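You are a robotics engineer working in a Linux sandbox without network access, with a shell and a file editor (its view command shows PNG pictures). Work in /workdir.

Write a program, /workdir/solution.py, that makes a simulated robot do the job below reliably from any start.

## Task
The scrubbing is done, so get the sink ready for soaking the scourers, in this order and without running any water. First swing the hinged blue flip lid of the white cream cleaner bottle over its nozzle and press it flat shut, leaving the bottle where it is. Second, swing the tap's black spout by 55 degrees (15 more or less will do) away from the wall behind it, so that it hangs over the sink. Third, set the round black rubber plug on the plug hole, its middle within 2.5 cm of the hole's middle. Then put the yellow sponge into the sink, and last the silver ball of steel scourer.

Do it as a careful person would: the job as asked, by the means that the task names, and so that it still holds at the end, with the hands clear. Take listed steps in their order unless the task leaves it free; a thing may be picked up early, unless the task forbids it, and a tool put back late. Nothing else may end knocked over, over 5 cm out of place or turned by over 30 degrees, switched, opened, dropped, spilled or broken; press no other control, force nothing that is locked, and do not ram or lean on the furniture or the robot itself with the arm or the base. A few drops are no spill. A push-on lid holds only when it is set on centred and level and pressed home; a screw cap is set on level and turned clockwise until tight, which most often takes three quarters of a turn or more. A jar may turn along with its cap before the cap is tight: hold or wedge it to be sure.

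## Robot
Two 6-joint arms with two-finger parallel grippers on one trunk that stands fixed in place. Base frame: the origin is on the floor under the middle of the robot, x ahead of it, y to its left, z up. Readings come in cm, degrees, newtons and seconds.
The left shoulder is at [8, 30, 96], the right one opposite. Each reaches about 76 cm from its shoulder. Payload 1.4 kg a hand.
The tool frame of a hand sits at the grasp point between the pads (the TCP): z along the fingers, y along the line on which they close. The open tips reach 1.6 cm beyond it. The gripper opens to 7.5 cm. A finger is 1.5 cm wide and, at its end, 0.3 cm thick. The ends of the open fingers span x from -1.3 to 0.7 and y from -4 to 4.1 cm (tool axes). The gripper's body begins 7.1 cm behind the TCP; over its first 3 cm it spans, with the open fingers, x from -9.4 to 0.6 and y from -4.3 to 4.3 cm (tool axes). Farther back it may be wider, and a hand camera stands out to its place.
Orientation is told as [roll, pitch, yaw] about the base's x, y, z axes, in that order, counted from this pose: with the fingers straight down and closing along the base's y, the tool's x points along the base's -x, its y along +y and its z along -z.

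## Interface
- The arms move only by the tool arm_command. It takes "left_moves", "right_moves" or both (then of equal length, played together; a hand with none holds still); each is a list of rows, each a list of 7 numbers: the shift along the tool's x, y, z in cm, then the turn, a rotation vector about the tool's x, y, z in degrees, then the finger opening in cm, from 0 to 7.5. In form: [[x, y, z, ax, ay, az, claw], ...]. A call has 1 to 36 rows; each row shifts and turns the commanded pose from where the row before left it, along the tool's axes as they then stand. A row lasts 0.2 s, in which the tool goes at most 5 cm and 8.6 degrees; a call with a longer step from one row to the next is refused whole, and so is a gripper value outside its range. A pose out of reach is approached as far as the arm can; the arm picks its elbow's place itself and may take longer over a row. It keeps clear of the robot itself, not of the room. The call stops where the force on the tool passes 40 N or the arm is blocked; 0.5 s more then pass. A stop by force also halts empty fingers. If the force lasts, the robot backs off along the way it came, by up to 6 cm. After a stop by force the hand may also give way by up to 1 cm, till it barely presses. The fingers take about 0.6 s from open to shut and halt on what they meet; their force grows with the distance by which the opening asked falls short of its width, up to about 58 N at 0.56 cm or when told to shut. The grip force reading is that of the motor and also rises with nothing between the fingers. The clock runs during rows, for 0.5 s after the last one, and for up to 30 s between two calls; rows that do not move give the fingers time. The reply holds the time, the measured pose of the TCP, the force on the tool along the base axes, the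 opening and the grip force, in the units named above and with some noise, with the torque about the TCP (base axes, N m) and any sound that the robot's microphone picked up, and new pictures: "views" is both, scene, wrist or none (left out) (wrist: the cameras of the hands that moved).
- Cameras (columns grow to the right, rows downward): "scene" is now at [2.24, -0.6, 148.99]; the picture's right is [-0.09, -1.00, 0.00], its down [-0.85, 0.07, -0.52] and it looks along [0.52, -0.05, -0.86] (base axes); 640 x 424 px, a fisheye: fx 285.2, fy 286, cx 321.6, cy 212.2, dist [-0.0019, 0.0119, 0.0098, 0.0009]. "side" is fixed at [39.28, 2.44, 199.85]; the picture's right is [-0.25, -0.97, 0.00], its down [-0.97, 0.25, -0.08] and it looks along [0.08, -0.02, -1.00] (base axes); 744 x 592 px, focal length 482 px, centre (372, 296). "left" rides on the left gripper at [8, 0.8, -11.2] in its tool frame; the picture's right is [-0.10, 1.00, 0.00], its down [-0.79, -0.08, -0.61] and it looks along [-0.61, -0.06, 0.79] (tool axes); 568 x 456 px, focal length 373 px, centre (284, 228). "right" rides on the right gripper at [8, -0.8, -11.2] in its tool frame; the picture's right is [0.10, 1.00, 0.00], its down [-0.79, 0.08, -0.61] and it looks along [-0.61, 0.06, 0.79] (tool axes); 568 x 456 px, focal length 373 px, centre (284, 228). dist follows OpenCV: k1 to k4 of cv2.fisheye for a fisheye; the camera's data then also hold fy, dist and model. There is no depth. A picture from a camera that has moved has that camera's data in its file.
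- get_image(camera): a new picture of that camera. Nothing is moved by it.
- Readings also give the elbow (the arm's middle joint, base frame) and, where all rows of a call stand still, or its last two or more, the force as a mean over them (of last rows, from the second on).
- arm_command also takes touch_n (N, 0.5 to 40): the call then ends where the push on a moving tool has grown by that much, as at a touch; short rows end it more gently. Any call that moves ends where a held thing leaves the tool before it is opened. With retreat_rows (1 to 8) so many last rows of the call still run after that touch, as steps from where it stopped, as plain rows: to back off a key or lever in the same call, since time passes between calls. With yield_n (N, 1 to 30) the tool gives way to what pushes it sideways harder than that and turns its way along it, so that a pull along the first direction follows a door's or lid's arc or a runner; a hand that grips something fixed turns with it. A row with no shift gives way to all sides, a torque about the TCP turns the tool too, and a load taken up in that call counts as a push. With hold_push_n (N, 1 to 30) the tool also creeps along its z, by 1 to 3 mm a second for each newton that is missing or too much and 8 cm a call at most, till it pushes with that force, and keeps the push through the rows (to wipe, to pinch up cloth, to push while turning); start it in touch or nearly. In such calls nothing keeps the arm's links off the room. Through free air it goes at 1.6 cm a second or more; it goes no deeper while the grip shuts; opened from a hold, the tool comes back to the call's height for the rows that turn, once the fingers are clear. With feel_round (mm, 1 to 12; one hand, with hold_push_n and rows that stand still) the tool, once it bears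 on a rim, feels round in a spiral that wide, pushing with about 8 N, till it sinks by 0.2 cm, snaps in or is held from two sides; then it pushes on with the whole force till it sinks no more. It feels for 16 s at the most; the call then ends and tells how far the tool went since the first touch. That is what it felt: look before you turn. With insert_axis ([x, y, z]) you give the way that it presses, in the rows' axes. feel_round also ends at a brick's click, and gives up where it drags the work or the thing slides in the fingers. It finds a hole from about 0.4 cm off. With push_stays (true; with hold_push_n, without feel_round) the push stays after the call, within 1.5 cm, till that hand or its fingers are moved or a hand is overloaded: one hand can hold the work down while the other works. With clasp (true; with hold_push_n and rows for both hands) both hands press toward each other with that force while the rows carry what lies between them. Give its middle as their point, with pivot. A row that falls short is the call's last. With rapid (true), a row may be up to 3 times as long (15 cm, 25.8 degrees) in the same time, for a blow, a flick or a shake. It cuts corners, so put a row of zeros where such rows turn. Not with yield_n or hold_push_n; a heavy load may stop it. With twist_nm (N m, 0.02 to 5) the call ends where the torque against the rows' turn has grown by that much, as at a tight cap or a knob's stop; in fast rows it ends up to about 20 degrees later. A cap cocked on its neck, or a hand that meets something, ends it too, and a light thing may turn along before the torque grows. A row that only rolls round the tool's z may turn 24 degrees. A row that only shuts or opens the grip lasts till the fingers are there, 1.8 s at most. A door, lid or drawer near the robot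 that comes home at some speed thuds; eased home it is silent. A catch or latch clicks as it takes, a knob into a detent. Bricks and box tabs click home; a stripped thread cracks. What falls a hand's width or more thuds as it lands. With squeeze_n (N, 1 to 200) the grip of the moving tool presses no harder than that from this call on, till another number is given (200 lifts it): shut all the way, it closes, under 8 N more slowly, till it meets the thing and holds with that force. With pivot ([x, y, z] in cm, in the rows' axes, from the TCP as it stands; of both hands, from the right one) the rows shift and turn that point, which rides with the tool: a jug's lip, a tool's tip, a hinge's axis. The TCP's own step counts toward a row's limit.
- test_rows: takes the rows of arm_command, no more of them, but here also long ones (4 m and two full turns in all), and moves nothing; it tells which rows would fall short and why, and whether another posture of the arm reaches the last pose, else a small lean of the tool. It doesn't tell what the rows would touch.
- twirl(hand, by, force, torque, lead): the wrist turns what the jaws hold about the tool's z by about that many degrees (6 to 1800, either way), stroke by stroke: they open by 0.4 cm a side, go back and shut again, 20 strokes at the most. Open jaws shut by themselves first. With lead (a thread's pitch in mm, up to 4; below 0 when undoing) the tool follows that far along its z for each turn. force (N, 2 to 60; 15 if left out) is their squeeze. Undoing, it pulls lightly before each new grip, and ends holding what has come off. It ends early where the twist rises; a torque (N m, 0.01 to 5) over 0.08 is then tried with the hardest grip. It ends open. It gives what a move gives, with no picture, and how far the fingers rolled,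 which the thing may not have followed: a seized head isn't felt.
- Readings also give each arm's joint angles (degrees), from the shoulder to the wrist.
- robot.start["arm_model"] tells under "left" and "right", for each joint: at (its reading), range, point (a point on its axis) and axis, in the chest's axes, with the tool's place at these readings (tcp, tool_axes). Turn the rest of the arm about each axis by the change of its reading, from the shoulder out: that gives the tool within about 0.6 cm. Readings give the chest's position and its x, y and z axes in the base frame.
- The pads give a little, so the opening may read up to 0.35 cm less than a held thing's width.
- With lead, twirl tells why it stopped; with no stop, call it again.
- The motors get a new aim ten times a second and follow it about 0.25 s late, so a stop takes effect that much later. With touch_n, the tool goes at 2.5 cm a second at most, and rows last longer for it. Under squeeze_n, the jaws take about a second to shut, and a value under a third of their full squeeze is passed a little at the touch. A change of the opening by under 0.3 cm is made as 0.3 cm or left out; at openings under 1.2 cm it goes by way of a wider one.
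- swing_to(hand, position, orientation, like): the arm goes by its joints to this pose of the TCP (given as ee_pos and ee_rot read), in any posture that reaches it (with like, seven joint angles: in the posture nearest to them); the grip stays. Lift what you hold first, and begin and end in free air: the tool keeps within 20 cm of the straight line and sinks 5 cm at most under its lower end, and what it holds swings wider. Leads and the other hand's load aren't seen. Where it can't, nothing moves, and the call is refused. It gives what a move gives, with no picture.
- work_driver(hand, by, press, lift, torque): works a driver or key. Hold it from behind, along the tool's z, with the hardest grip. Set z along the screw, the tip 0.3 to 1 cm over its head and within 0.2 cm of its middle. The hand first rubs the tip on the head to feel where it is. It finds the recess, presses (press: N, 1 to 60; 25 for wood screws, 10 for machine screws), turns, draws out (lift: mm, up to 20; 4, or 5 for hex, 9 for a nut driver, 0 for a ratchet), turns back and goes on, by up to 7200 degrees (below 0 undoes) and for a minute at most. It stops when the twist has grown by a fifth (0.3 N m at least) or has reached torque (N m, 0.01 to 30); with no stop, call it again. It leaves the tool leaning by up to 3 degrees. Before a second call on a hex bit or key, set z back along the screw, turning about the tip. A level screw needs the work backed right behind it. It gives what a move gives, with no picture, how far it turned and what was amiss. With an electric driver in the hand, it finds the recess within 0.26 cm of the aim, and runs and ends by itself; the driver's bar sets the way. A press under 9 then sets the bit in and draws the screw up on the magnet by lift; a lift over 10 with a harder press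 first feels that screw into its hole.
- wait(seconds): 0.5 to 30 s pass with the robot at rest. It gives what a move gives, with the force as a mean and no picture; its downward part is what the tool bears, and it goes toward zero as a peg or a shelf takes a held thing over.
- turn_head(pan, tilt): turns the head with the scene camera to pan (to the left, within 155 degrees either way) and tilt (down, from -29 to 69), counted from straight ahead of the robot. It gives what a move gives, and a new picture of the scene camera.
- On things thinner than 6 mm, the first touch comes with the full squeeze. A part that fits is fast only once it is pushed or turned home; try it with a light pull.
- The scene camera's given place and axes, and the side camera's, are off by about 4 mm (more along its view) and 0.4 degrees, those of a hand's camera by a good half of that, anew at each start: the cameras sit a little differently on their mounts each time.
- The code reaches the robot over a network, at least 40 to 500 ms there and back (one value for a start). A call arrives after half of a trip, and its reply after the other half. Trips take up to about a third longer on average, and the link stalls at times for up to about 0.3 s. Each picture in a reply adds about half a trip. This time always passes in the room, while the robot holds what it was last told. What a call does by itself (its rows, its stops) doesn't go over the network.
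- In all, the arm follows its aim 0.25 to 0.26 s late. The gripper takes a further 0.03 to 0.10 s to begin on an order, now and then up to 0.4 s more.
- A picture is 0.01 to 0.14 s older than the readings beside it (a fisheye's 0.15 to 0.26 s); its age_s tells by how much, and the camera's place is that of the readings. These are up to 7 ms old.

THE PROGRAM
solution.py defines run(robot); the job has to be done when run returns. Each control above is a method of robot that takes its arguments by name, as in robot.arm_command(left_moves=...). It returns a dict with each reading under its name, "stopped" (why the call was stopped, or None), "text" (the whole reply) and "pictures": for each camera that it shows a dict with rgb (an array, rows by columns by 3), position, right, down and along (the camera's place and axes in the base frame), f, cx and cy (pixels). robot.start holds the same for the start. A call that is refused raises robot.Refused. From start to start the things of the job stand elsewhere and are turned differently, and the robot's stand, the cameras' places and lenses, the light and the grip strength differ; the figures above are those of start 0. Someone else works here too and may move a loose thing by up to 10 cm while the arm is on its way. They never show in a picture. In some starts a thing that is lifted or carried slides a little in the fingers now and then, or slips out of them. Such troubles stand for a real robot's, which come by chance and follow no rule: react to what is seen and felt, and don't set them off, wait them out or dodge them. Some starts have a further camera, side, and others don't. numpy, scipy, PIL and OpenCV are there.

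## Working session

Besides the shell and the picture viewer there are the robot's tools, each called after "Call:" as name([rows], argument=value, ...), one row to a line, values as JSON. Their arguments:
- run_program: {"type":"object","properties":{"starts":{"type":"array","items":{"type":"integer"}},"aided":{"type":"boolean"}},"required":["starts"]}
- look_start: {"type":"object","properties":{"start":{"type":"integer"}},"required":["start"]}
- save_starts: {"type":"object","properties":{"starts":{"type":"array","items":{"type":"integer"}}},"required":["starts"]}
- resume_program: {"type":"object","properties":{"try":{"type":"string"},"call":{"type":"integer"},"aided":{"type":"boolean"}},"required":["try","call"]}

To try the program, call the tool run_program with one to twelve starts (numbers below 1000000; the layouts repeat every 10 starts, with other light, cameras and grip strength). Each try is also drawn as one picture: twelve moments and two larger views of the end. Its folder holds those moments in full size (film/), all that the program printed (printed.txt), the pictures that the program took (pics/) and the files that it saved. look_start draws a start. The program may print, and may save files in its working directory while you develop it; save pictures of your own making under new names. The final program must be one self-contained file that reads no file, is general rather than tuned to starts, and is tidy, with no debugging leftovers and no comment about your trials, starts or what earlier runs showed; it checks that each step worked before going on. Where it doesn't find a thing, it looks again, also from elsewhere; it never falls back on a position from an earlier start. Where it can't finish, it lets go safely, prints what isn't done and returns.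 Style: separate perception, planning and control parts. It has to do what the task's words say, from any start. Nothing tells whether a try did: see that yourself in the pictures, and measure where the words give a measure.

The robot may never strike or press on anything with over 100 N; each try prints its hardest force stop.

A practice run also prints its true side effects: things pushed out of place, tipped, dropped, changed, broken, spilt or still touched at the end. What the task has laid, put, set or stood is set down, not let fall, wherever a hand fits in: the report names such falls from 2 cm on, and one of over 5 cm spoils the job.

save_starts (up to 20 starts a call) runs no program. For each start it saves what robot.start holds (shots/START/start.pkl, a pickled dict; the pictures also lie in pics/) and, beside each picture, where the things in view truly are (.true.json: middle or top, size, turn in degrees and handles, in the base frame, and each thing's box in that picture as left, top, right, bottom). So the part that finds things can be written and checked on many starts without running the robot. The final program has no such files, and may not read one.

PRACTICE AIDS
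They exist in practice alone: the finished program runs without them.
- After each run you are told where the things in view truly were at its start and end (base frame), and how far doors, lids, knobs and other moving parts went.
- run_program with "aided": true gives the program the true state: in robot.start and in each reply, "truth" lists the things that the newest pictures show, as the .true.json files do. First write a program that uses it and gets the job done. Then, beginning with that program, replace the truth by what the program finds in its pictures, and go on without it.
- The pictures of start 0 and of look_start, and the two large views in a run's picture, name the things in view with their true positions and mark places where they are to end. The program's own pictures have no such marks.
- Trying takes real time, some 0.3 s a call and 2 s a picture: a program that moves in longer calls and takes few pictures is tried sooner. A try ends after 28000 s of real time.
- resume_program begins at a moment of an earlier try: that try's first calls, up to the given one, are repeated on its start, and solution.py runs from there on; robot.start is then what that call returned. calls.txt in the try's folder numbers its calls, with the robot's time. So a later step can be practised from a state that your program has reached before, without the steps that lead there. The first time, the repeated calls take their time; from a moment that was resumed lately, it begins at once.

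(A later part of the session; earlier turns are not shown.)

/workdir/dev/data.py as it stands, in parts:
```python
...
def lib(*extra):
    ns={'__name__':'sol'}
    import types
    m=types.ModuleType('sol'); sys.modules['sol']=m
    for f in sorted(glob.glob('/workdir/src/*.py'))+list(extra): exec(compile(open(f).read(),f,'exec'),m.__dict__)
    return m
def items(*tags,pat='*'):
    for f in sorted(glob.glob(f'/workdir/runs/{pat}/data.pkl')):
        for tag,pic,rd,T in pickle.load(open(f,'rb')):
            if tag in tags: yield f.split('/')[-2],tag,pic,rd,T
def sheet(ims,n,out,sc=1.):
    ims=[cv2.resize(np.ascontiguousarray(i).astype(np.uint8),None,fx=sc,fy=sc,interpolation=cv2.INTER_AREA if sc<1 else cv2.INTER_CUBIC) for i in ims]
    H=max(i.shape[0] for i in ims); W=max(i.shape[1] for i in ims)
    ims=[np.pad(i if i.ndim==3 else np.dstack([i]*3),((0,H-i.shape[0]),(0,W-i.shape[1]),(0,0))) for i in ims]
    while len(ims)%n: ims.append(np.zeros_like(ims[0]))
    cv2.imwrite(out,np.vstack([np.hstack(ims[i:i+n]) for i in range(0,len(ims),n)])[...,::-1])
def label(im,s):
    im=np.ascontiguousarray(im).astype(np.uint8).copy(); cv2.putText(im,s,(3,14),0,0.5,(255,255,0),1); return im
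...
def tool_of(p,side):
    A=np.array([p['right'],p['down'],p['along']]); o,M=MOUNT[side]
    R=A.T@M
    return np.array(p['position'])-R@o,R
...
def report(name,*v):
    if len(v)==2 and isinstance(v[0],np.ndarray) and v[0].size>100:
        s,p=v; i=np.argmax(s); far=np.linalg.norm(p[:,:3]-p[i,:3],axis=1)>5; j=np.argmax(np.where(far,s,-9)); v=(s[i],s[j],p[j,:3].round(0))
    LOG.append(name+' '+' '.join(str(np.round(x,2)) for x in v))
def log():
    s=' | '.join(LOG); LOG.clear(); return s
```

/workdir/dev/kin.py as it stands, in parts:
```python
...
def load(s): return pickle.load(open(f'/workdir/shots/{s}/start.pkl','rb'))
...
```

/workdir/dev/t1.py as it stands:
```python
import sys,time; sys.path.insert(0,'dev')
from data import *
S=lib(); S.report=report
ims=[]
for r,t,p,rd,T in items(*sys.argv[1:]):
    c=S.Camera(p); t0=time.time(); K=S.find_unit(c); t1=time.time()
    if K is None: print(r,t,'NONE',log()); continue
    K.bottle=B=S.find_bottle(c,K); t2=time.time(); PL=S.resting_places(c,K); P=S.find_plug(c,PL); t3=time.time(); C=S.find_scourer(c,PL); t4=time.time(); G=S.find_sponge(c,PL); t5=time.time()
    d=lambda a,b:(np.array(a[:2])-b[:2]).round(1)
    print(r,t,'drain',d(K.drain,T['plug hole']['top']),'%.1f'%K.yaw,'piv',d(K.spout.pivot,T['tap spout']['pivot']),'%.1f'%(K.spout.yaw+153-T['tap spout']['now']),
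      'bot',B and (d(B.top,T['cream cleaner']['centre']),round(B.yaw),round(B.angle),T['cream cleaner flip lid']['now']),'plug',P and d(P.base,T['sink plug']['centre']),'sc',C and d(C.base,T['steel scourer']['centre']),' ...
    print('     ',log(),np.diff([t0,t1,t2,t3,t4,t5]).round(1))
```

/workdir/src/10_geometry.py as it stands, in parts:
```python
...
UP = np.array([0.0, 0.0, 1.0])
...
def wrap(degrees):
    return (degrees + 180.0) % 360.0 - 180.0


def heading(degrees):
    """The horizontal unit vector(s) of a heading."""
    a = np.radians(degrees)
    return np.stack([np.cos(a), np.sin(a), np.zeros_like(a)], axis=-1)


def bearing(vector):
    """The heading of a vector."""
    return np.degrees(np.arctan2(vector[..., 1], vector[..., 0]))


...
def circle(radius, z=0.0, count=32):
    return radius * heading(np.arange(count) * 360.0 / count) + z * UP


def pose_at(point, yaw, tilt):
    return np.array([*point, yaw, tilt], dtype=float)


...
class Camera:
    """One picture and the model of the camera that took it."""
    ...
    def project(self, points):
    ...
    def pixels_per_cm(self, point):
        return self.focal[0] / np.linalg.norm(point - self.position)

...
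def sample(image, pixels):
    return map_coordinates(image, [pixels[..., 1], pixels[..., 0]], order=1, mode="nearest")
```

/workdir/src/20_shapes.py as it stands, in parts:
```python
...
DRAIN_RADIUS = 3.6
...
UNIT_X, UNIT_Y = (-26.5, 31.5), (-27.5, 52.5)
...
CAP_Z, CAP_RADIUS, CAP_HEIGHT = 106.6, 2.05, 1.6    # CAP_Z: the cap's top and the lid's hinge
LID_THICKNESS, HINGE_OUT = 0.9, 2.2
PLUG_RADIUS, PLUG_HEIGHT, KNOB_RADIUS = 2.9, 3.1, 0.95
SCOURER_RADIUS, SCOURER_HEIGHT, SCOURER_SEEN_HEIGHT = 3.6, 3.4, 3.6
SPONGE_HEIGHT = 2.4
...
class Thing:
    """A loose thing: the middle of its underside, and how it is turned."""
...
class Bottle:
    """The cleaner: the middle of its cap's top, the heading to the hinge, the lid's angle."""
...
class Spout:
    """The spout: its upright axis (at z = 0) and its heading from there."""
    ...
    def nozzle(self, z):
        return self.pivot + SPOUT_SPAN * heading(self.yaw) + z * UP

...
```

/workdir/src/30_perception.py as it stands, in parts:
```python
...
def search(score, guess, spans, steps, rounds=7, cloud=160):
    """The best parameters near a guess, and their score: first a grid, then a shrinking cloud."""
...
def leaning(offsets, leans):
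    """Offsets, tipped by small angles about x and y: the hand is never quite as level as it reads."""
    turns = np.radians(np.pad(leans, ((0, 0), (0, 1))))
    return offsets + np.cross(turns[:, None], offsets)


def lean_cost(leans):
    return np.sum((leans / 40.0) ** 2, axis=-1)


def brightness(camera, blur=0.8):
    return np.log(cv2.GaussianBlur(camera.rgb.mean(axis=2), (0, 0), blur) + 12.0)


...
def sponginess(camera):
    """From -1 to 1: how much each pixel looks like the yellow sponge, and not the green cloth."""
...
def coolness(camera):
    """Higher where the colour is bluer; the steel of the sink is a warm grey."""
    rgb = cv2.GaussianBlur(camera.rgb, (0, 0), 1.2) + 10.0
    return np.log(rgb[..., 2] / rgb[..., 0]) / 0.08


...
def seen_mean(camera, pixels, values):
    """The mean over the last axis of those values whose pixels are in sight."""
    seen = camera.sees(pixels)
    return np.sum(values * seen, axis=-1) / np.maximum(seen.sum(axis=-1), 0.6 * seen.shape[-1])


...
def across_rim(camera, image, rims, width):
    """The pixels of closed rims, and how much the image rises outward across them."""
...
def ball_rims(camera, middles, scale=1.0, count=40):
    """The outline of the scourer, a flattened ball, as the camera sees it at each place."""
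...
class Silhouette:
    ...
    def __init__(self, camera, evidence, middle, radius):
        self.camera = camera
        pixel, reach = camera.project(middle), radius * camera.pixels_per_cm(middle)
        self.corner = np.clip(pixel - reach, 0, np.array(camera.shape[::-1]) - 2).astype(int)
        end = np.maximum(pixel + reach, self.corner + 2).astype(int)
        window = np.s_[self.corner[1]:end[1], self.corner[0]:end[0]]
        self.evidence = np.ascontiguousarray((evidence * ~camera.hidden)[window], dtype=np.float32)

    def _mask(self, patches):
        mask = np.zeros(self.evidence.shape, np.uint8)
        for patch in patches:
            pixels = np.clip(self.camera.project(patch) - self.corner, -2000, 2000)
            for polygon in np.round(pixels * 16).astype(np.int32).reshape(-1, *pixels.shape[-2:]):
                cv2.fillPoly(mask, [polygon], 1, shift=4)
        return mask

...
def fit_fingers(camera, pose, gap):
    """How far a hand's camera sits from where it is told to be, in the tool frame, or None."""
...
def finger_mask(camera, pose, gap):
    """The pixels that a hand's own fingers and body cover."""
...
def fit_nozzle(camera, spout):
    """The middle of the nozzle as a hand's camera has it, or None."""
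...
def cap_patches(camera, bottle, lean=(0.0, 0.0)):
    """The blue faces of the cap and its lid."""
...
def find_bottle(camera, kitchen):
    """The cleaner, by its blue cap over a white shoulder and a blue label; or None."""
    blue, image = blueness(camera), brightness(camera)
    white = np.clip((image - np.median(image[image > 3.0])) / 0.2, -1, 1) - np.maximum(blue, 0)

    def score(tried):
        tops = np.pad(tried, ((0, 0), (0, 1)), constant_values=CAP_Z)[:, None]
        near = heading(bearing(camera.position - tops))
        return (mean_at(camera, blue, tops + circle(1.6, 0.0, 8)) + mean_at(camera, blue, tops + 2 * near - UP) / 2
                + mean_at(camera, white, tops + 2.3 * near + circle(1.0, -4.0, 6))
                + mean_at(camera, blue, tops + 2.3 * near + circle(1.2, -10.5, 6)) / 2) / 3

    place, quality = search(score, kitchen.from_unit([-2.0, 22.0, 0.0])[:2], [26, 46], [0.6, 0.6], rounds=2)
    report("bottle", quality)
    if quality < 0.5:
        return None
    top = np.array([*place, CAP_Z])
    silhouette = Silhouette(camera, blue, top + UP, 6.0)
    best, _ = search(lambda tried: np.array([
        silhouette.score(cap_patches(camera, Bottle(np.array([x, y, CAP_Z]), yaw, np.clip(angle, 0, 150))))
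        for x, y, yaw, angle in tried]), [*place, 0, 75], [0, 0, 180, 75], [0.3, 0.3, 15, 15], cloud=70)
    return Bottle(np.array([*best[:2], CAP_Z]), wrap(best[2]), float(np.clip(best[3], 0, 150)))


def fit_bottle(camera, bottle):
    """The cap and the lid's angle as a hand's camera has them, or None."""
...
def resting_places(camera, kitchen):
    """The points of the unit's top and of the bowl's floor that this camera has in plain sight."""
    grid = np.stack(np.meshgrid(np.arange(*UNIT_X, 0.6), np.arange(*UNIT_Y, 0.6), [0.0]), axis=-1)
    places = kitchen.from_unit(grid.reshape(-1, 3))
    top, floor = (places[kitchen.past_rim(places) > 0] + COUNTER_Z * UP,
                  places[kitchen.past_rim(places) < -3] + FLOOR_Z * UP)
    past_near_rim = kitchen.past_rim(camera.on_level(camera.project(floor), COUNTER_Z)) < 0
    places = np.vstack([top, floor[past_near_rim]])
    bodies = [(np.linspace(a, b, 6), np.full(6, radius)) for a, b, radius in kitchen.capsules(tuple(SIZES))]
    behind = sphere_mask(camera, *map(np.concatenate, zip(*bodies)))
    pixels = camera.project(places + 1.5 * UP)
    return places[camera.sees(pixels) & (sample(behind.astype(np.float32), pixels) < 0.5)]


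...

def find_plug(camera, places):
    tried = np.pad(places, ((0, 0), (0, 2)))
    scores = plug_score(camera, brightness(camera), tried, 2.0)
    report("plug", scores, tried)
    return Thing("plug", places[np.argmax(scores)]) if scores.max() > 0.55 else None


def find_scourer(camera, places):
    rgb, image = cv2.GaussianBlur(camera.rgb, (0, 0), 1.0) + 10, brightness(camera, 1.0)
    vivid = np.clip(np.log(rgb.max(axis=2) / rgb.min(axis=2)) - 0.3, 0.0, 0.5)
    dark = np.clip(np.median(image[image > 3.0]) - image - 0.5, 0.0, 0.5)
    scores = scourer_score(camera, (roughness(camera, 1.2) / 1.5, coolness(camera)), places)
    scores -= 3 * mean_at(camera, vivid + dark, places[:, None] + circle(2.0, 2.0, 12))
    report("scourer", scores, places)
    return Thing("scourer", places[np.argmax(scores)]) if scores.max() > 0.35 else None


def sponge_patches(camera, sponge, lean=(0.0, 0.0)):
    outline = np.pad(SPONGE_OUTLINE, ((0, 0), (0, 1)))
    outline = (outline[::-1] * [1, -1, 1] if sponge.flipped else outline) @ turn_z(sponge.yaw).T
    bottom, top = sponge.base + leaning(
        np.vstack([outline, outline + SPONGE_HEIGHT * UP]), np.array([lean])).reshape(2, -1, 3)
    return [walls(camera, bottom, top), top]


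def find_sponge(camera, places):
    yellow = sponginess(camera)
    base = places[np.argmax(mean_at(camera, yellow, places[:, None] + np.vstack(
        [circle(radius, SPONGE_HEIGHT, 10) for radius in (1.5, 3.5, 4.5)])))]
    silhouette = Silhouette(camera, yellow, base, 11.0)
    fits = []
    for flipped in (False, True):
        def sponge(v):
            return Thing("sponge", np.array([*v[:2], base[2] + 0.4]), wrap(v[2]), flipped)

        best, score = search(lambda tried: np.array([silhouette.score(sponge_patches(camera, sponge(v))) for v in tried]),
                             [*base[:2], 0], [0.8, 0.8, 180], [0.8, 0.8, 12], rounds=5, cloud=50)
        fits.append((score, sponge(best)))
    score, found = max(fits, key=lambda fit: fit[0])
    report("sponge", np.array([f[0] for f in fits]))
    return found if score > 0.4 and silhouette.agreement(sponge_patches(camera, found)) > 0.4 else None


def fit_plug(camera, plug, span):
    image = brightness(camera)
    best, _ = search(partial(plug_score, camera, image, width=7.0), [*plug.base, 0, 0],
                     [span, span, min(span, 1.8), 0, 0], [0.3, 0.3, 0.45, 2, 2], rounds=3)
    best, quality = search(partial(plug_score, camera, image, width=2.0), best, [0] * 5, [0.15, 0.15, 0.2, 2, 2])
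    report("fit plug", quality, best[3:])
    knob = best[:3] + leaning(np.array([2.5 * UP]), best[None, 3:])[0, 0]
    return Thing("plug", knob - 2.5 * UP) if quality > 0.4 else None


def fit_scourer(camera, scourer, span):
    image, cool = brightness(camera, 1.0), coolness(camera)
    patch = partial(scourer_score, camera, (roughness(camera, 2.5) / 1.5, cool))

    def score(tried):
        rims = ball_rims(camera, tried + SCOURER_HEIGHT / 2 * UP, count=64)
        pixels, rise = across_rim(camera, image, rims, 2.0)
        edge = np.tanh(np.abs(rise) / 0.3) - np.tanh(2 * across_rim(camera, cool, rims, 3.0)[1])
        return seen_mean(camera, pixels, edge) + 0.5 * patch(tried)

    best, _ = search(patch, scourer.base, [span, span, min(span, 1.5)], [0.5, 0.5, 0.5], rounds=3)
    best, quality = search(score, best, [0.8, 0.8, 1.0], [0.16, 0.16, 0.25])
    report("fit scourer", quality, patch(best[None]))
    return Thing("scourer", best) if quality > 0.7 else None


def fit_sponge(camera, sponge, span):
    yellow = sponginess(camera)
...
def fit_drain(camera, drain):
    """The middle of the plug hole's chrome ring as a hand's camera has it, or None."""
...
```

```bash
cd /workdir && cat > dev/t4.py <<'E'
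import sys,time; sys.path.insert(0,'dev')
from data import *
S=lib(); S.report=report
def pose_of(p,side):
    o,R=tool_of(p,side); yaw=S.wrap(S.bearing(R[:,1])-90); tilt=np.degrees(np.arctan2(R[:,2]@S.heading(yaw),-R[2,2]))
    return S.pose_at(o,yaw,tilt),R
SH={}
if os.path.exists('tmp/sh.pkl'): SH=pickle.load(open('tmp/sh.pkl','rb'))
for i,(r,t,p,rd,T) in enumerate(items('rest')):
    side=('left','right')[i%2]
    if (r,side) in SH: continue
    SH[r,side]=S.fit_fingers(S.Camera(p),pose_of(p,side)[0],7.5); print(r,side,SH[r,side])
pickle.dump(SH,open('tmp/sh.pkl','wb'))
GAP=dict(lid=7.5,lid2=0,lid3=0,lidshut=0,spout=6,spout2=6,drain=7.5,plug=5,plug2=5,sponge=7,sponge2=7,scourer=7.5,scourer2=7.5)
def cam(r,t,p):
    c=S.Camera(p); pose,R=pose_of(p,'right'); c.position+=R@SH[r,'right']; c.hidden=S.finger_mask(c,pose,GAP[t]); return c,pose
if __name__=='__main__':
  ims=[]; rng=np.random.default_rng(0)
  for r,t,p,rd,T in items(*sys.argv[1:]):
    c,pose=cam(r,t,p); im=label(p['rgb'],r+t); t0=time.time(); e=rng.normal(size=3)*[.7,.7,0]
    cs,_=cv2.findContours(c.hidden.astype(np.uint8),cv2.RETR_LIST,cv2.CHAIN_APPROX_SIMPLE); cv2.drawContours(im,cs,-1,(0,0,255),1)
    def dots(P,col=(255,0,0)):
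        for a in c.project(P).reshape(-1,2): cv2.circle(im,tuple(int(round(v)) for v in a),1,col,-1)
    out=None
    if t.startswith('plug'):
        b=np.array(T['sink plug']['centre'])-[0,0,1.5]; f=S.fit_plug(c,S.Thing('plug',b+e),3.)
        if f: out=f.base-b; dots(f.base+S.circle(2.9,.3)); dots(f.base+S.circle(.95,3.0,10))
    if t.startswith('scourer'):
        b=np.array(T['steel scourer']['centre'])-[0,0,1.7]; f=S.fit_scourer(c,S.Thing('scourer',b+e),3.)
        if f: out=f.base-b; dots(S.ball_rims(c,f.base[None]+[0,0,1.7]))
    if t.startswith('sponge'):
        b=np.array(T['sponge']['centre'])-[0,0,1.2]; f=S.fit_sponge(c,S.Thing('sponge',b+e),2.1)
        if f: out=f.base-b; [dots(x) for x in S.sponge_patches(c,f,f.lean)]
    if t=='drain':
        b=np.array(T['plug hole']['top']); f=S.fit_drain(c,b+e)
        if f is not None: out=f-b; dots(f+S.circle(3.6))
    if t.startswith('spout'):
        sp=S.Spout(np.array(T['tap spout']['pivot'])*[1,1,0],T['tap spout']['now']-153); b=sp.nozzle(101.5); sp.pivot=sp.pivot+e; f=S.fit_nozzle(c,sp)
        if f is not None: out=f-b; dots(f+S.circle(1.3,-4.5,12)); dots(f+S.circle(1.4,4.5,12))
    if t.startswith('lid'):
        b=np.array([*T['cream cleaner']['centre'][:2],106.6]); f=S.fit_bottle(c,S.Bottle(b+e,rng.normal()*6,T['cream cleaner flip lid']['now']+20*rng.normal()*(T['cream cleaner flip lid']['now']>10)))
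        if f: out=f.top-b,round(f.yaw),round(f.angle,1),T['cream cleaner flip lid']['now']; [dots(x) for x in S.cap_patches(c,f)]
    print(r,t,out,log(),'%.1fs'%(time.time()-t0)); ims.append(im[:270,60:520])
  sheet(ims,4,'tmp/m.png')
E
python dev/t4.py plug plug2 drain
```

```text
006_start9 left [-0.24 -0.1   0.11]
006_start9 right [ 0.09 -0.02 -0.18]
007_start1 left [ 0.03 -0.08 -0.27]
007_start1 right [-0.05  0.1   0.1 ]
007_start2 left [0.06 0.01 0.04]
007_start2 right [-0.02  0.08 -0.27]
007_start3 left [0.27 0.26 0.16]
007_start3 right [-0.01  0.05 -0.07]
007_start4 left [-0.08 -0.    0.46]
007_start4 right [0.06 0.26 0.19]
008_start5 left [ 0.27 -0.04 -0.29]
008_start5 right [-0.26  0.07  0.03]
008_start6 left [-0.14  0.06  0.46]
008_start6 right [0.1  0.05 0.32]
008_start7 left [ 0.05  0.13 -0.19]
008_start7 right [ 0.06  0.19 -0.02]
006_start9 drain [-0.23 -0.18 -0.79] fit drain 3.36 1.6 [1.07 3.23] 0.3s
006_start9 plug [-0.38 -0.68 -0.61] fit plug 0.7 [ 4.92 -2.39] 0.1s
006_start9 plug2 [-0.59 -0.7  -0.2 ] fit plug 0.73 [ 0.78 -2.07] 0.1s
007_start1 drain [-0.13 -0.04 -0.24] fit drain 2.98 1.39 [2.27 1.18] 0.3s
007_start1 plug [-1.01 -1.    0.53] fit plug 0.66 [ 5.07 -2.97] 0.1s
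007_start1 plug2 [-0.69 -1.15  0.41] fit plug 0.63 [ 6.97 -2.13] 0.1s
007_start2 drain [-0.18  0.18 -0.19] fit drain 3.4 1.58 [-0.04  0.9 ] 0.2s
007_start2 plug [-0.77 -0.66  0.68] fit plug 0.65 [ 1.38 -0.56] 0.1s
007_start2 plug2 [-0.57 -0.65  0.63] fit plug 0.61 [ 1.85 -1.  ] 0.1s
007_start3 drain [0.58 0.27 1.02] fit drain 3.13 1.53 [-1.66 -1.73] 0.2s
007_start3 plug [-0.29  1.04  1.24] fit plug 0.69 [ 2.49 -5.89] 0.1s
007_start3 plug2 [-0.39  0.83  1.15] fit plug 0.67 [ 3.5  -7.08] 0.1s
007_start4 drain [ 0.21 -0.19  0.37] fit drain 2.91 1.51 [-0.88  1.15] 0.2s
007_start4 plug [-0.81 -0.08  1.39] fit plug 0.68 [ 0.3  -4.61] 0.1s
007_start4 plug2 [-0.26 -0.17  0.83] fit plug 0.7 [ 4.68 -1.01] 0.1s
008_start5 drain [-0.03  0.05 -0.09] fit drain 2.45 1.43 [-0.11 -0.44] 0.3s
008_start5 plug [-0.23  0.01  0.62] fit plug 0.68 [-1.96 -3.58] 0.1s
008_start5 plug2 [-0.24 -0.15  0.55] fit plug 0.65 [ 0.14 -4.32] 0.1s
008_start6 drain [ 0.11 -0.09  0.46] fit drain 3.4 1.56 [-0.53 -0.04] 0.2s
008_start6 plug [-1.39 -1.49  1.71] fit plug 0.58 [ 2.76 -4.88] 0.1s
008_start6 plug2 [-1.07 -1.22  1.29] fit plug 0.46 [ 5.37 -4.61] 0.1s
008_start7 drain [0.38 0.18 0.78] fit drain 3.02 1.48 [ 0.06 -1.16] 0.2s
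008_start7 plug [-1.22 -0.07  1.77] fit plug 0.51 [ 2.22 -4.47] 0.1s
008_start7 plug2 [-1.32 -0.08  1.62] fit plug 0.49 [ 0.59 -5.05] 0.1s
```

View /workdir/tmp/m.png

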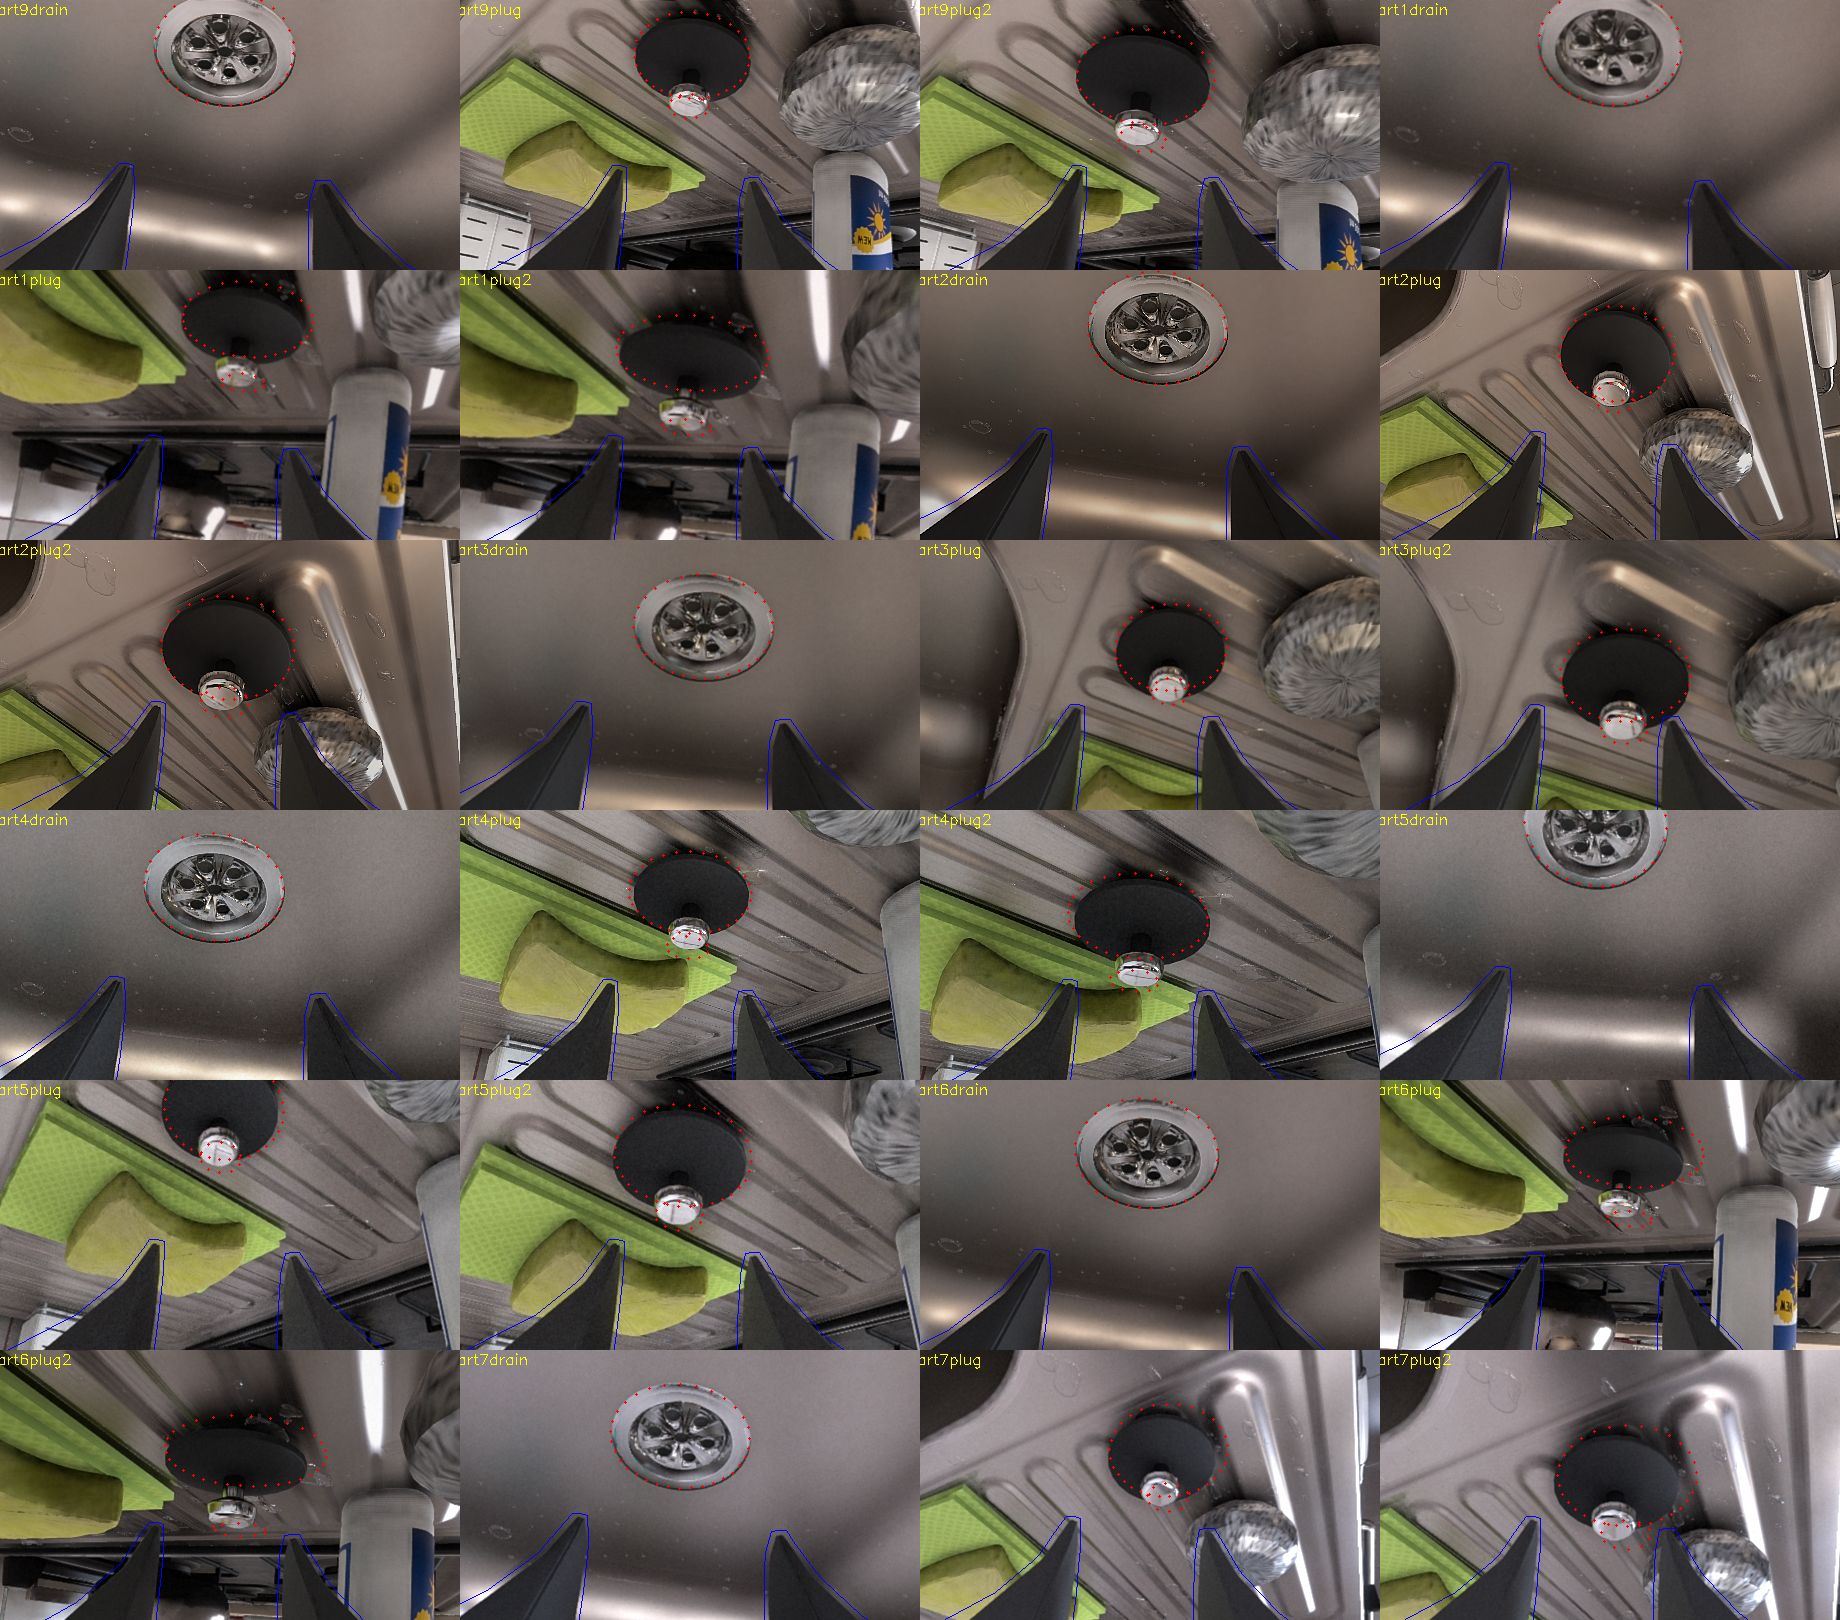

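```bash
cd /workdir && python - <<'E'
s=open('src/30_perception.py').read()
a=s.index("def fit_plug"); b=s.index("def fit_scourer")
s=s[:a]+'''def fit_plug(camera, plug, span):
    """First by its darkness; then by the rubber's own shade, which tells it from its shadow."""
    image, cool = brightness(camera, 1.0), coolness(camera)
    best, _ = search(partial(plug_score, camera, image, width=7.0), [*plug.base, 0, 0],
                     [span, span, min(span, 1.8), 0, 0], [0.3, 0.3, 0.45, 2, 2], rounds=3)
    rubber = camera.project(best[:3] + circle(PLUG_RADIUS - 1.1, DISC_HEIGHT, 24))
    unlike = np.tanh(np.hypot((image - np.median(sample(image, rubber))) / 0.45,
                              (cool - np.median(sample(cool, rubber))) / 2.5))
    disc, knob = circle(PLUG_RADIUS, 0.0, 48), circle(KNOB_RADIUS, PLUG_HEIGHT - KNOB_HEIGHT, 16)
    away = heading(bearing(best[:3] - camera.position))
    for ring, height in ((disc, DISC_HEIGHT), (knob, KNOB_HEIGHT)):
        ring[ring @ away > 0, 2] += height

    def score(tried, width):
        rims = [tried[:, None, :3] + leaning(ring, tried[:, 3:]) for ring in (disc, knob)]
        pixels, rise = across_rim(camera, image, rims[1], width)
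        return (seen_mean(camera, *across_rim(camera, unlike, rims[0], width))
                - 0.25 * seen_mean(camera, pixels, np.tanh(rise / 0.5)) - lean_cost(tried[:, 3:]))

    best, _ = search(partial(score, width=3.0), [*best[:3], 0, 0], [1.6, 1.6, 1.6, 0, 0], [0.16, 0.16, 0.2, 2, 2], 4)
    best, quality = search(partial(score, width=2.0), best, [0] * 5, [0.1, 0.1, 0.1, 1.5, 1.5])
    report("fit plug", quality, best[3:])
    stem = np.array([(PLUG_HEIGHT - KNOB_HEIGHT) * UP])
    return Thing("plug", best[:3] + (leaning(stem, best[None, 3:]) - stem)[0, 0]) if quality > 0.35 else None


'''+s[b:]
s=s.replace('''    best, _ = search(lambda tried: np.array([
        silhouette.score(cap_patches(camera, Bottle(np.array([x, y, CAP_Z]), yaw, np.clip(angle, 0, 150))))
        for x, y, yaw, angle in tried]), [*place, 0, 75], [0, 0, 180, 75], [0.3, 0.3, 15, 15], cloud=70)
    return Bottle(np.array([*best[:2], CAP_Z]), wrap(best[2]), float(np.clip(best[3], 0, 150)))
''','''
    def bottle(v):
        return Bottle(np.array([*v[:2], CAP_Z]), wrap(v[2]), OPEN_LID)

    return bottle(search(lambda tried: np.array([silhouette.score(cap_patches(camera, bottle(v))) for v in tried]),
                         [*place, 0], [0, 0, 180], [0.3, 0.3, 10], rounds=5, cloud=50)[0])
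''')
s=s.replace('''        self.evidence = np.ascontiguousarray((evidence * ~camera.hidden)[window], dtype=np.float32)
''','''        self.zoom = max(1, round(12 / camera.pixels_per_cm(middle)))
        self.evidence = cv2.resize(np.float32(evidence * ~camera.hidden)[window], None, fx=self.zoom, fy=self.zoom)
''').replace("np.clip(self.camera.project(patch) - self.corner, -2000, 2000)","np.clip((self.camera.project(patch) - self.corner + 0.5) * self.zoom - 0.5, -2000, 2000)")
s=s.replace("np.arange(*UNIT_X, 0.6), np.arange(*UNIT_Y, 0.6)","*(np.arange(low + 2, high - 3, 0.6) for low, high in (UNIT_X, UNIT_Y))")
s=s.replace("def find_scourer(camera, places):\n","def find_scourer(camera, kitchen):\n    places = resting_places(camera, kitchen)\n    places = places[np.linalg.norm(places - kitchen.drain, axis=1) > DRAIN_RADIUS + 1]\n")
s=s.replace("def find_plug(camera, places):\n","def find_plug(camera, kitchen):\n    places = resting_places(camera, kitchen)\n").replace("def find_sponge(camera, places):\n    yellow = sponginess(camera)","def find_sponge(camera, kitchen):\n    yellow, places = sponginess(camera), resting_places(camera, kitchen)")
open('src/30_perception.py','w').write(s)
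s=open('src/20_shapes.py').read()
s=s.replace("PLUG_RADIUS, PLUG_HEIGHT, KNOB_RADIUS = 2.9, 3.1, 0.95\n","OPEN_LID = 120.0\nPLUG_RADIUS, PLUG_HEIGHT, DISC_HEIGHT, KNOB_RADIUS, KNOB_HEIGHT = 2.9, 3.0, 0.35, 0.9, 0.7\n")
open('src/20_shapes.py','w').write(s)
E
sed -i 's/PL=S.resting_places(c,K); //; s/(c,PL)/(c,K)/g' dev/t1.py; python - <<'E'
import json
for x in json.load(open('/workdir/shots/0/pics/000_scene.true.json')) if 0 else []: print(x)
import sys; sys.path.insert(0,'/workdir/dev')
from data import *
r,t,p,rd,T=next(items('head1'))
for k in('sink plug','steel scourer','sponge','cream cleaner flip lid','plug hole'): print(T[k])
E
python dev/t4.py plug plug2; python dev/t1.py head1 | cut -c1-200
```

```text
{'name': 'sink plug', 'centre': [48.6, 9.3, 87.5], 'size': [5.8, 5.8, 3.1], 'yaw': -105.0, 'tilt': 0, 'foot_top_z': [86.0, 89.1], 'handles': [[48.6, 9.3, 88.7]]}
{'name': 'steel scourer', 'centre': [42.5, 14.5, 87.7], 'corners': [[46.1, 14.5, 87.7], [42.5, 18.1, 87.7], [39.0, 14.5, 87.8], [42.5, 10.9, 87.7]], 'top_z': 89.4}
{'name': 'sponge', 'centre': [63.3, 13.6, 88.0], 'corners': [[67.9, 8.6, 87.7], [67.6, 18.6, 87.7], [57.9, 17.9, 88.1], [58.3, 8.8, 87.4]], 'top_z': 89.3}
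{'name': 'cream cleaner flip lid', 'centre': [49.8, 26.5, 108.2], 'handles': [[50.6, 26.5, 110.3]], 'moves': 'turns', 'axis': [0.0, 1.0, 0.0], 'pivot': [48.5, 26.5, 106.6], 'now': 120.0, 'shut_open': [0.0, 150.0]}
{'name': 'plug hole', 'top': [61.5, -18.7, 71.8], 'size': [2.4, 2.4], 'yaw': -90.0}
006_start9 plug [ 0.12 -0.24 -0.68] fit plug 0.62 [-0.85  4.47] 0.5s
006_start9 plug2 [ 1.    0.5  -1.67] fit plug 0.56 [-3.02 -1.04] 0.4s
007_start1 plug [-0.27 -0.02  0.24] fit plug 0.55 [-0.16  3.64] 0.3s
007_start1 plug2 [-0.05 -0.08  0.26] fit plug 0.48 [0.52 3.46] 0.3s
007_start2 plug [-0.37 -0.31  0.48] fit plug 0.41 [0.19 3.06] 0.3s
007_start2 plug2 [ 0.49  0.5  -1.06] fit plug 0.37 [ 1.11 -3.02] 0.3s
007_start3 plug [0.43 1.29 0.98] fit plug 0.64 [ 2.3  -0.86] 0.3s
007_start3 plug2 [0.17 1.02 1.05] fit plug 0.62 [ 2.77 -1.35] 0.3s
007_start4 plug [0.09 0.55 0.75] fit plug 0.69 [-0.38  0.25] 0.3s
007_start4 plug2 [0.25 0.37 0.71] fit plug 0.66 [-0.22 -0.29] 0.3s
008_start5 plug [0.09 0.05 0.05] fit plug 0.66 [ 1.76 -5.12] 0.4s
008_start5 plug2 [0.51 0.33 0.04] fit plug 0.53 [-1.7  -1.58] 0.3s
008_start6 plug [-0.07  0.59  0.89] fit plug 0.57 [-0.16  0.49] 0.3s
008_start6 plug2 [-0.01  0.57  0.92] fit plug 0.5 [0.19 0.46] 0.3s
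008_start7 plug [-0.19  1.19  0.68] fit plug 0.4 [ 1.59 -0.  ] 0.3s
008_start7 plug2 [-0.3   0.93  0.75] fit plug 0.42 [1.46 0.16] 0.3s
006_start9 head1 drain [0.1 0.2] -1.2 piv [-0.3  0.2] 1.7 bot (array([-0. ,  0.1]), 1, 120, 120.0) plug [0.5 0.4] sc [-0.5  0.8] sp (array([0.3, 0.3]), -2, False)
      spout 0.68 | unit 0.84 | bottle 0.89 | plug 0.78 0.35 [ 89. -45.  86.] | scourer 0.64 0.21 [71.  3. 86.] | sponge [0.9  0.89] [0.5 0.4 0.2 0.3 0.7]
007_start1 head1 drain [0.1 0.5] 0.2 piv [-0.   0.4] 2.1 bot (array([-0.1,  0.6]), 4, 120, 120.0) plug [0.1 0.8] sc [-0.7  0.5] sp (array([0.2, 0.6]), -1, False)
      spout 0.72 | unit 0.83 | bottle 0.89 | plug 0.77 0.27 [ 80. -21.  86.] | scourer 0.55 0.22 [ 52. -18.  72.] | sponge [0.93 0.92] [0.5 0.4 0.2 0.3 0.7]
007_start2 head1 drain [-0.2  0.4] 0.0 piv [-0.8  0.2] 3.5 bot (array([0. , 0.3]), 4, 120, 120.0) plug [0.  0.2] sc [-0.9  1.1] sp (array([0.2, 0.2]), 0, False)
      spout 0.67 | unit 0.86 | bottle 0.87 | plug 0.81 0.36 [75. -7. 72.] | scourer 0.69 0.26 [ 77. -10.  72.] | sponge [0.91 0.9 ] [0.5 0.4 0.2 0.2 0.7]
007_start3 head1 drain [-0.1  0.2] 2.1 piv [-1.6  0.1] 2.9 bot (array([-0.6, -0.3]), 2, 120, 120.0) plug [ 0.1 -0.4] sc [-0.8  0.7] sp (array([ 0.1, -0.4]), 0, False)
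      spout 0.66 | unit 0.8 | bottle 0.77 | plug 0.8 0.41 [ 45. -50.  86.] | scourer 0.66 0.43 [ 89. -46.  86.] | sponge [0.91 0.9 ] [0.5 0.4 0.2 0.2 0.7]
007_start4 head1 drain [-0.1  0.9] -1.0 piv [-0.6  0.7] 3.0 bot (array([0.1, 0.8]), 3, 120, 120.0) plug [0.6 1. ] sc [-0.2  1.4] sp (array([0.3, 0.7]), -1, False)
      spout 0.71 | unit 0.83 | bottle 0.9 | plug 0.82 0.32 [70. -7. 72.] | scourer 0.63 0.33 [65. -1. 86.] | sponge [0.93 0.9 ] [0.4 0.4 0.2 0.3 0.7]
008_start5 head1 drain [0.1 0.5] -0.1 piv [-0.4  0.1] 1.7 bot (array([-0.3,  0.4]), 2, 120, 120.0) plug [0.1 0.1] sc [-1.2  1.2] sp (array([ 0., -0.]), 0, False)
      spout 0.66 | unit 0.77 | bottle 0.79 | plug 0.72 0.37 [ 74. -14.  72.] | scourer 0.61 0.23 [71. -6. 86.] | sponge [0.92 0.9 ] [0.4 0.3 0.2 0.2 0.7]
008_start6 head1 drain [-0.2  0.8] 0.6 piv [0.2 0.6] -1.5 bot (array([-0.1,  0.8]), 4, 120, 120.0) plug [0.4 1.1] sc [-0.6  1.3] sp (array([0.1, 0.9]), -1, False)
      spout 0.71 | unit 0.84 | bottle 0.88 | plug 0.75 0.26 [ 56. -18.  72.] | scourer 0.64 0.31 [65.  4. 86.] | sponge [0.93 0.92] [0.4 0.3 0.2 0.2 0.7]
008_start7 head1 drain [1.  0.1] 0.4 piv [1.7 0.2] 1.1 bot (array([0.2, 0.7]), 3, 120, 120.0) plug [ 1.  -0.1] sc [-0.5  1.2] sp (array([0.7, 0.5]), 1, False)
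      spout 0.68 | unit 0.8 | bottle 0.92 | plug 0.79 0.31 [ 82. -26.  86.] | scourer 0.62 0.28 [66. -2. 86.] | sponge [0.93 0.92] [0.5 0.4 0.2 0.2 0.7]
```

View /workdir/tmp/m.png

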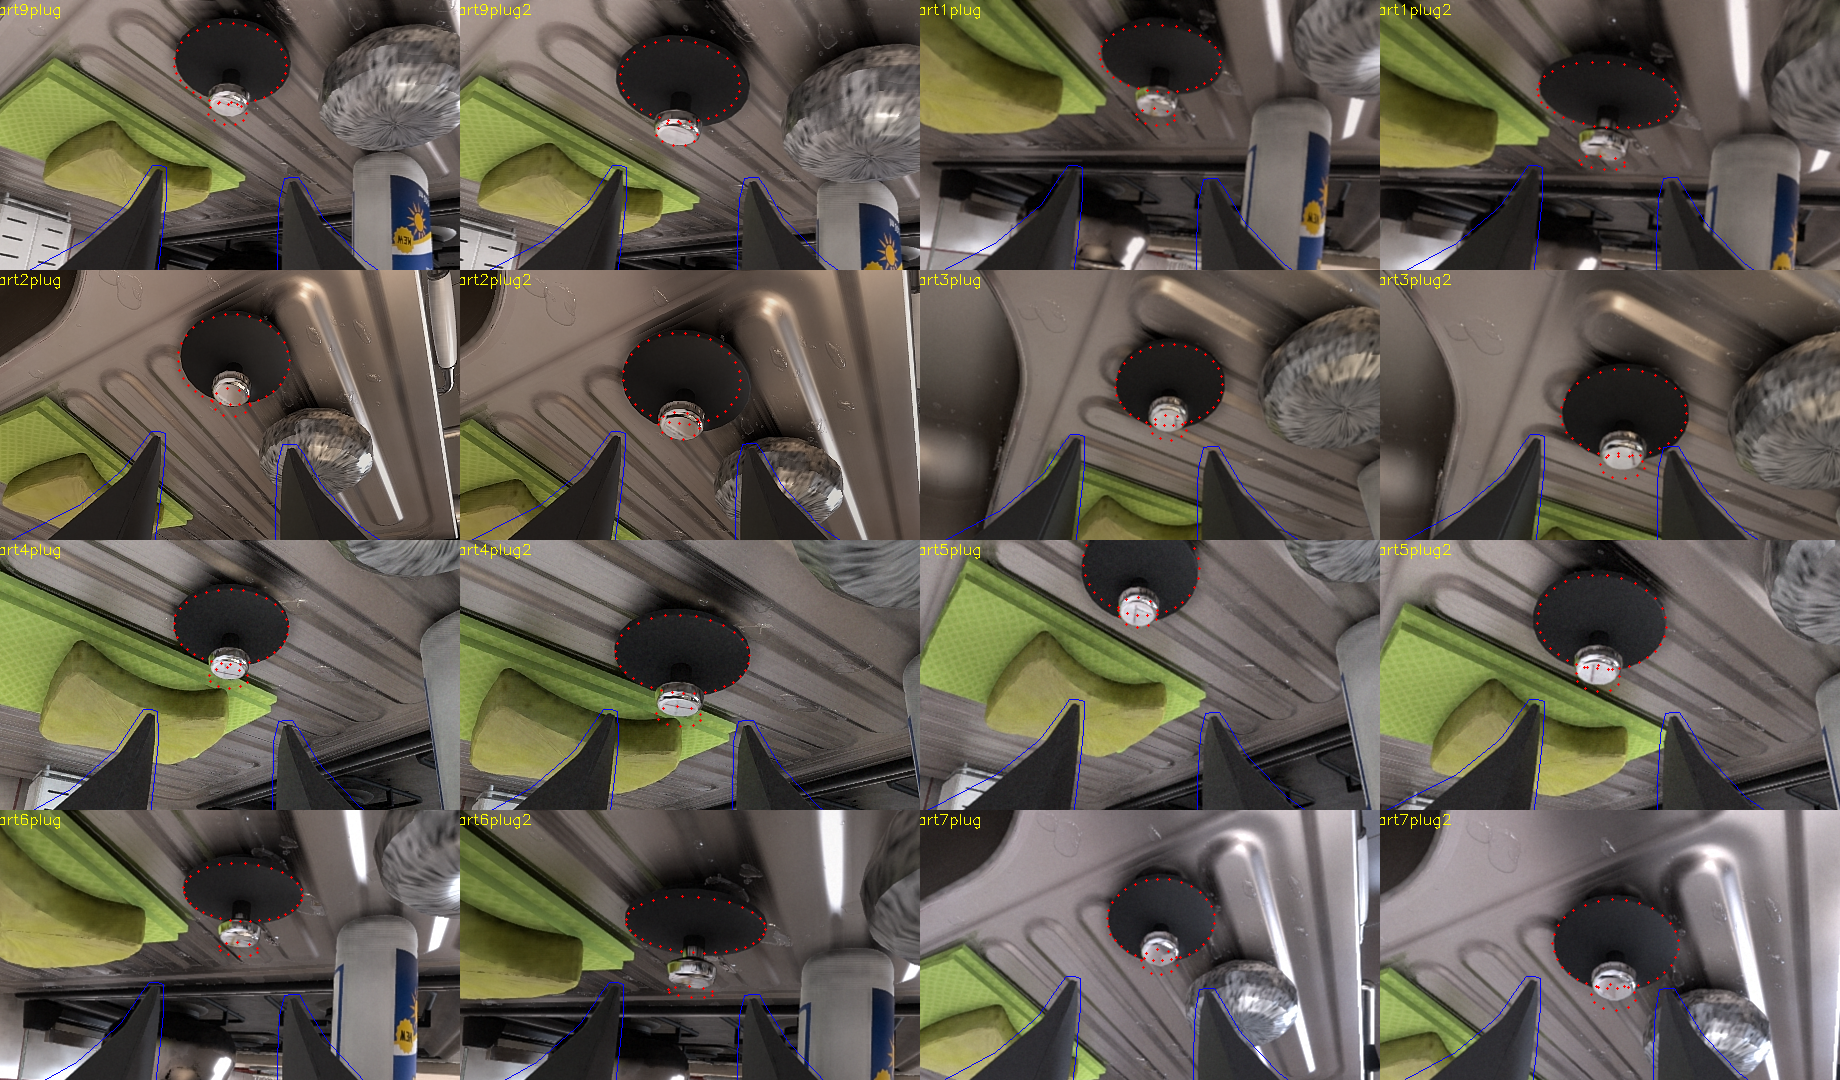

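```bash
cd /workdir && cat > dev/t5.py <<'E'
from t4 import *
R=[]
for r,t,p,rd,T in items('plug2','plug'):
    c,pose=cam(r,t,p); b=np.array(T['sink plug']['centre'])-[0,0,1.5]; f=S.fit_plug(c,S.Thing('plug',b),3.)
    if (r[-1] in '92' and t=='plug2') or f is None: continue
    im=S.brightness(c,.7); away=S.heading(S.bearing(f.base-c.position))
    def score(v):
        def ring(rad,lo,hi,n):
            u=S.circle(1.,0.,n); z=np.where(u@away>0,hi[:,None],lo[:,None]); o=u*rad[:,None,None]+z[...,None]*S.UP
            return v[:,None,:3]+o+np.cross(np.radians(np.pad(v[:,3:5],((0,0),(0,1))))[:,None],o)
        one=np.ones(len(v))
        _,a=S.across_rim(c,im,ring(2.9*one,.5*one-v[:,5],.5*one,64),1.2); _,k=S.across_rim(c,im,ring(v[:,6],v[:,7],v[:,8],32),1.2)
        return np.tanh(np.abs(a)/.2).mean(1)-.5*np.tanh(k/.4).mean(1)-S.lean_cost(v[:,3:5])*2
    best=max((S.search(score,[*(f.base-[0,0,.15]),0,0,.3,.92,lo,2.8],[0]*9,[.05,.05,.05,1,1,.08,.03,.1,.1],rounds=20,cloud=300) for lo in(2.0,2.3)),key=lambda x:x[1])
    R.append(best[0][3:]); print(r,t,best[0][:3]-b,best[0][3:],round(best[1],2))
print(np.median(R,0))
E
cd dev && sed -i "s#'tmp/#'/workdir/tmp/#g" t4.py && python t5.py
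```

```text
006_start9 plug [-0.29 -0.47 -0.66] [1.91 1.69 0.07 0.88 2.63 2.79] 1.3
007_start1 plug [-0.34  0.05  0.07] [2.16 2.07 0.27 0.73 1.94 2.83] 1.24
007_start1 plug2 [-0.25 -0.16  0.12] [2.35 2.99 0.21 0.92 2.54 2.71] 1.18
007_start2 plug [-0.3  -0.04 -0.06] [2.6  1.2  0.49 0.93 2.66 2.61] 1.3
007_start3 plug [0.29 1.29 1.1 ] [ 2.38 -1.45  0.47  0.99  1.88  2.37] 1.34
007_start3 plug2 [0.11 1.08 1.04] [ 1.98 -0.11  0.43  0.86  2.26  2.58] 1.23
007_start4 plug [-0.09  0.45  0.73] [-0.09  0.96  0.35  0.86  2.35  2.63] 1.32
007_start4 plug2 [0.18 0.29 0.69] [-0.32  0.07  0.37  0.85  2.33  2.63] 1.36
008_start5 plug [0.21 0.07 0.23] [-0.6  -1.66  0.3   0.97  2.1   2.59] 1.11
008_start5 plug2 [ 0.19 -0.03  0.3 ] [-1.05 -1.07  0.16  0.87  2.52  2.75] 1.3
008_start6 plug [-0.1   0.59  0.77] [0.78 0.33 0.35 0.85 2.41 2.7 ] 1.24
008_start6 plug2 [-0.18  0.14  0.91] [ 3.08 -0.39  0.08  0.96  2.18  2.64] 1.22
008_start7 plug [-0.12  1.41  0.39] [ 2.05 -0.68  0.5   0.97  1.87  2.49] 1.21
008_start7 plug2 [-0.19  1.12  0.5 ] [ 0.88 -0.45  0.46  0.98  1.9   2.5 ] 1.1
[ 1.95 -0.02  0.35  0.9   2.3   2.63]
```

```bash
cd /workdir && python dev/t4.py scourer scourer2 spout
```

```text
006_start9 spout [ 3.67  0.38 -0.42] nozzle 0.61 0.2s
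006_start9 scourer [-0.71 -1.64  0.09] fit scourer 1.59 [0.66] 0.2s
006_start9 scourer2 [-0.59 -1.57  0.04] fit scourer 1.55 [0.7] 0.2s
007_start1 spout [ 1.44 -0.23  0.32] nozzle 0.64 0.2s
007_start1 scourer [-0.98 -0.86  0.58] fit scourer 1.36 [0.65] 0.2s
007_start1 scourer2 [-0.69 -1.67  1.16] fit scourer 1.15 [0.54] 0.2s
007_start2 spout [ 2.55 -0.37  0.12] nozzle 0.62 0.1s
007_start2 scourer [-0.69 -1.04  0.73] fit scourer 1.46 [0.73] 0.2s
007_start2 scourer2 [-0.58 -1.28  0.85] fit scourer 1.41 [0.62] 0.2s
007_start3 spout [-0.46 -0.63  2.68] nozzle 0.71 0.1s
007_start3 scourer [-0.17  1.03  1.47] fit scourer 1.53 [0.69] 0.2s
007_start3 scourer2 [-0.29  0.91  1.39] fit scourer 1.52 [0.7] 0.2s
007_start4 spout [ 1.06 -0.36  1.5 ] nozzle 0.62 0.1s
007_start4 scourer [-0.06  0.81  0.38] fit scourer 1.55 [0.66] 0.2s
007_start4 scourer2 [-0.17  0.73  0.47] fit scourer 1.51 [0.6] 0.2s
008_start5 spout [ 2.28 -0.11  0.8 ] nozzle 0.61 0.1s
008_start5 scourer [-0.02 -0.15  0.49] fit scourer 1.6 [0.72] 0.2s
008_start5 scourer2 [-0.17 -0.31  0.65] fit scourer 1.4 [0.65] 0.2s
008_start6 spout [ 1.47 -0.27  1.27] nozzle 0.64 0.1s
008_start6 scourer [-1.02 -0.51  1.3 ] fit scourer 1.35 [0.7] 0.2s
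008_start6 scourer2 [-1.04 -0.69  1.36] fit scourer 1.31 [0.62] 0.2s
008_start7 spout [ 0.32 -0.07  2.16] nozzle 0.66 0.1s
008_start7 scourer [-0.45  0.97  0.83] fit scourer 1.55 [0.76] 0.2s
008_start7 scourer2 [-0.55  0.76  0.85] fit scourer 1.5 [0.74] 0.2s
```

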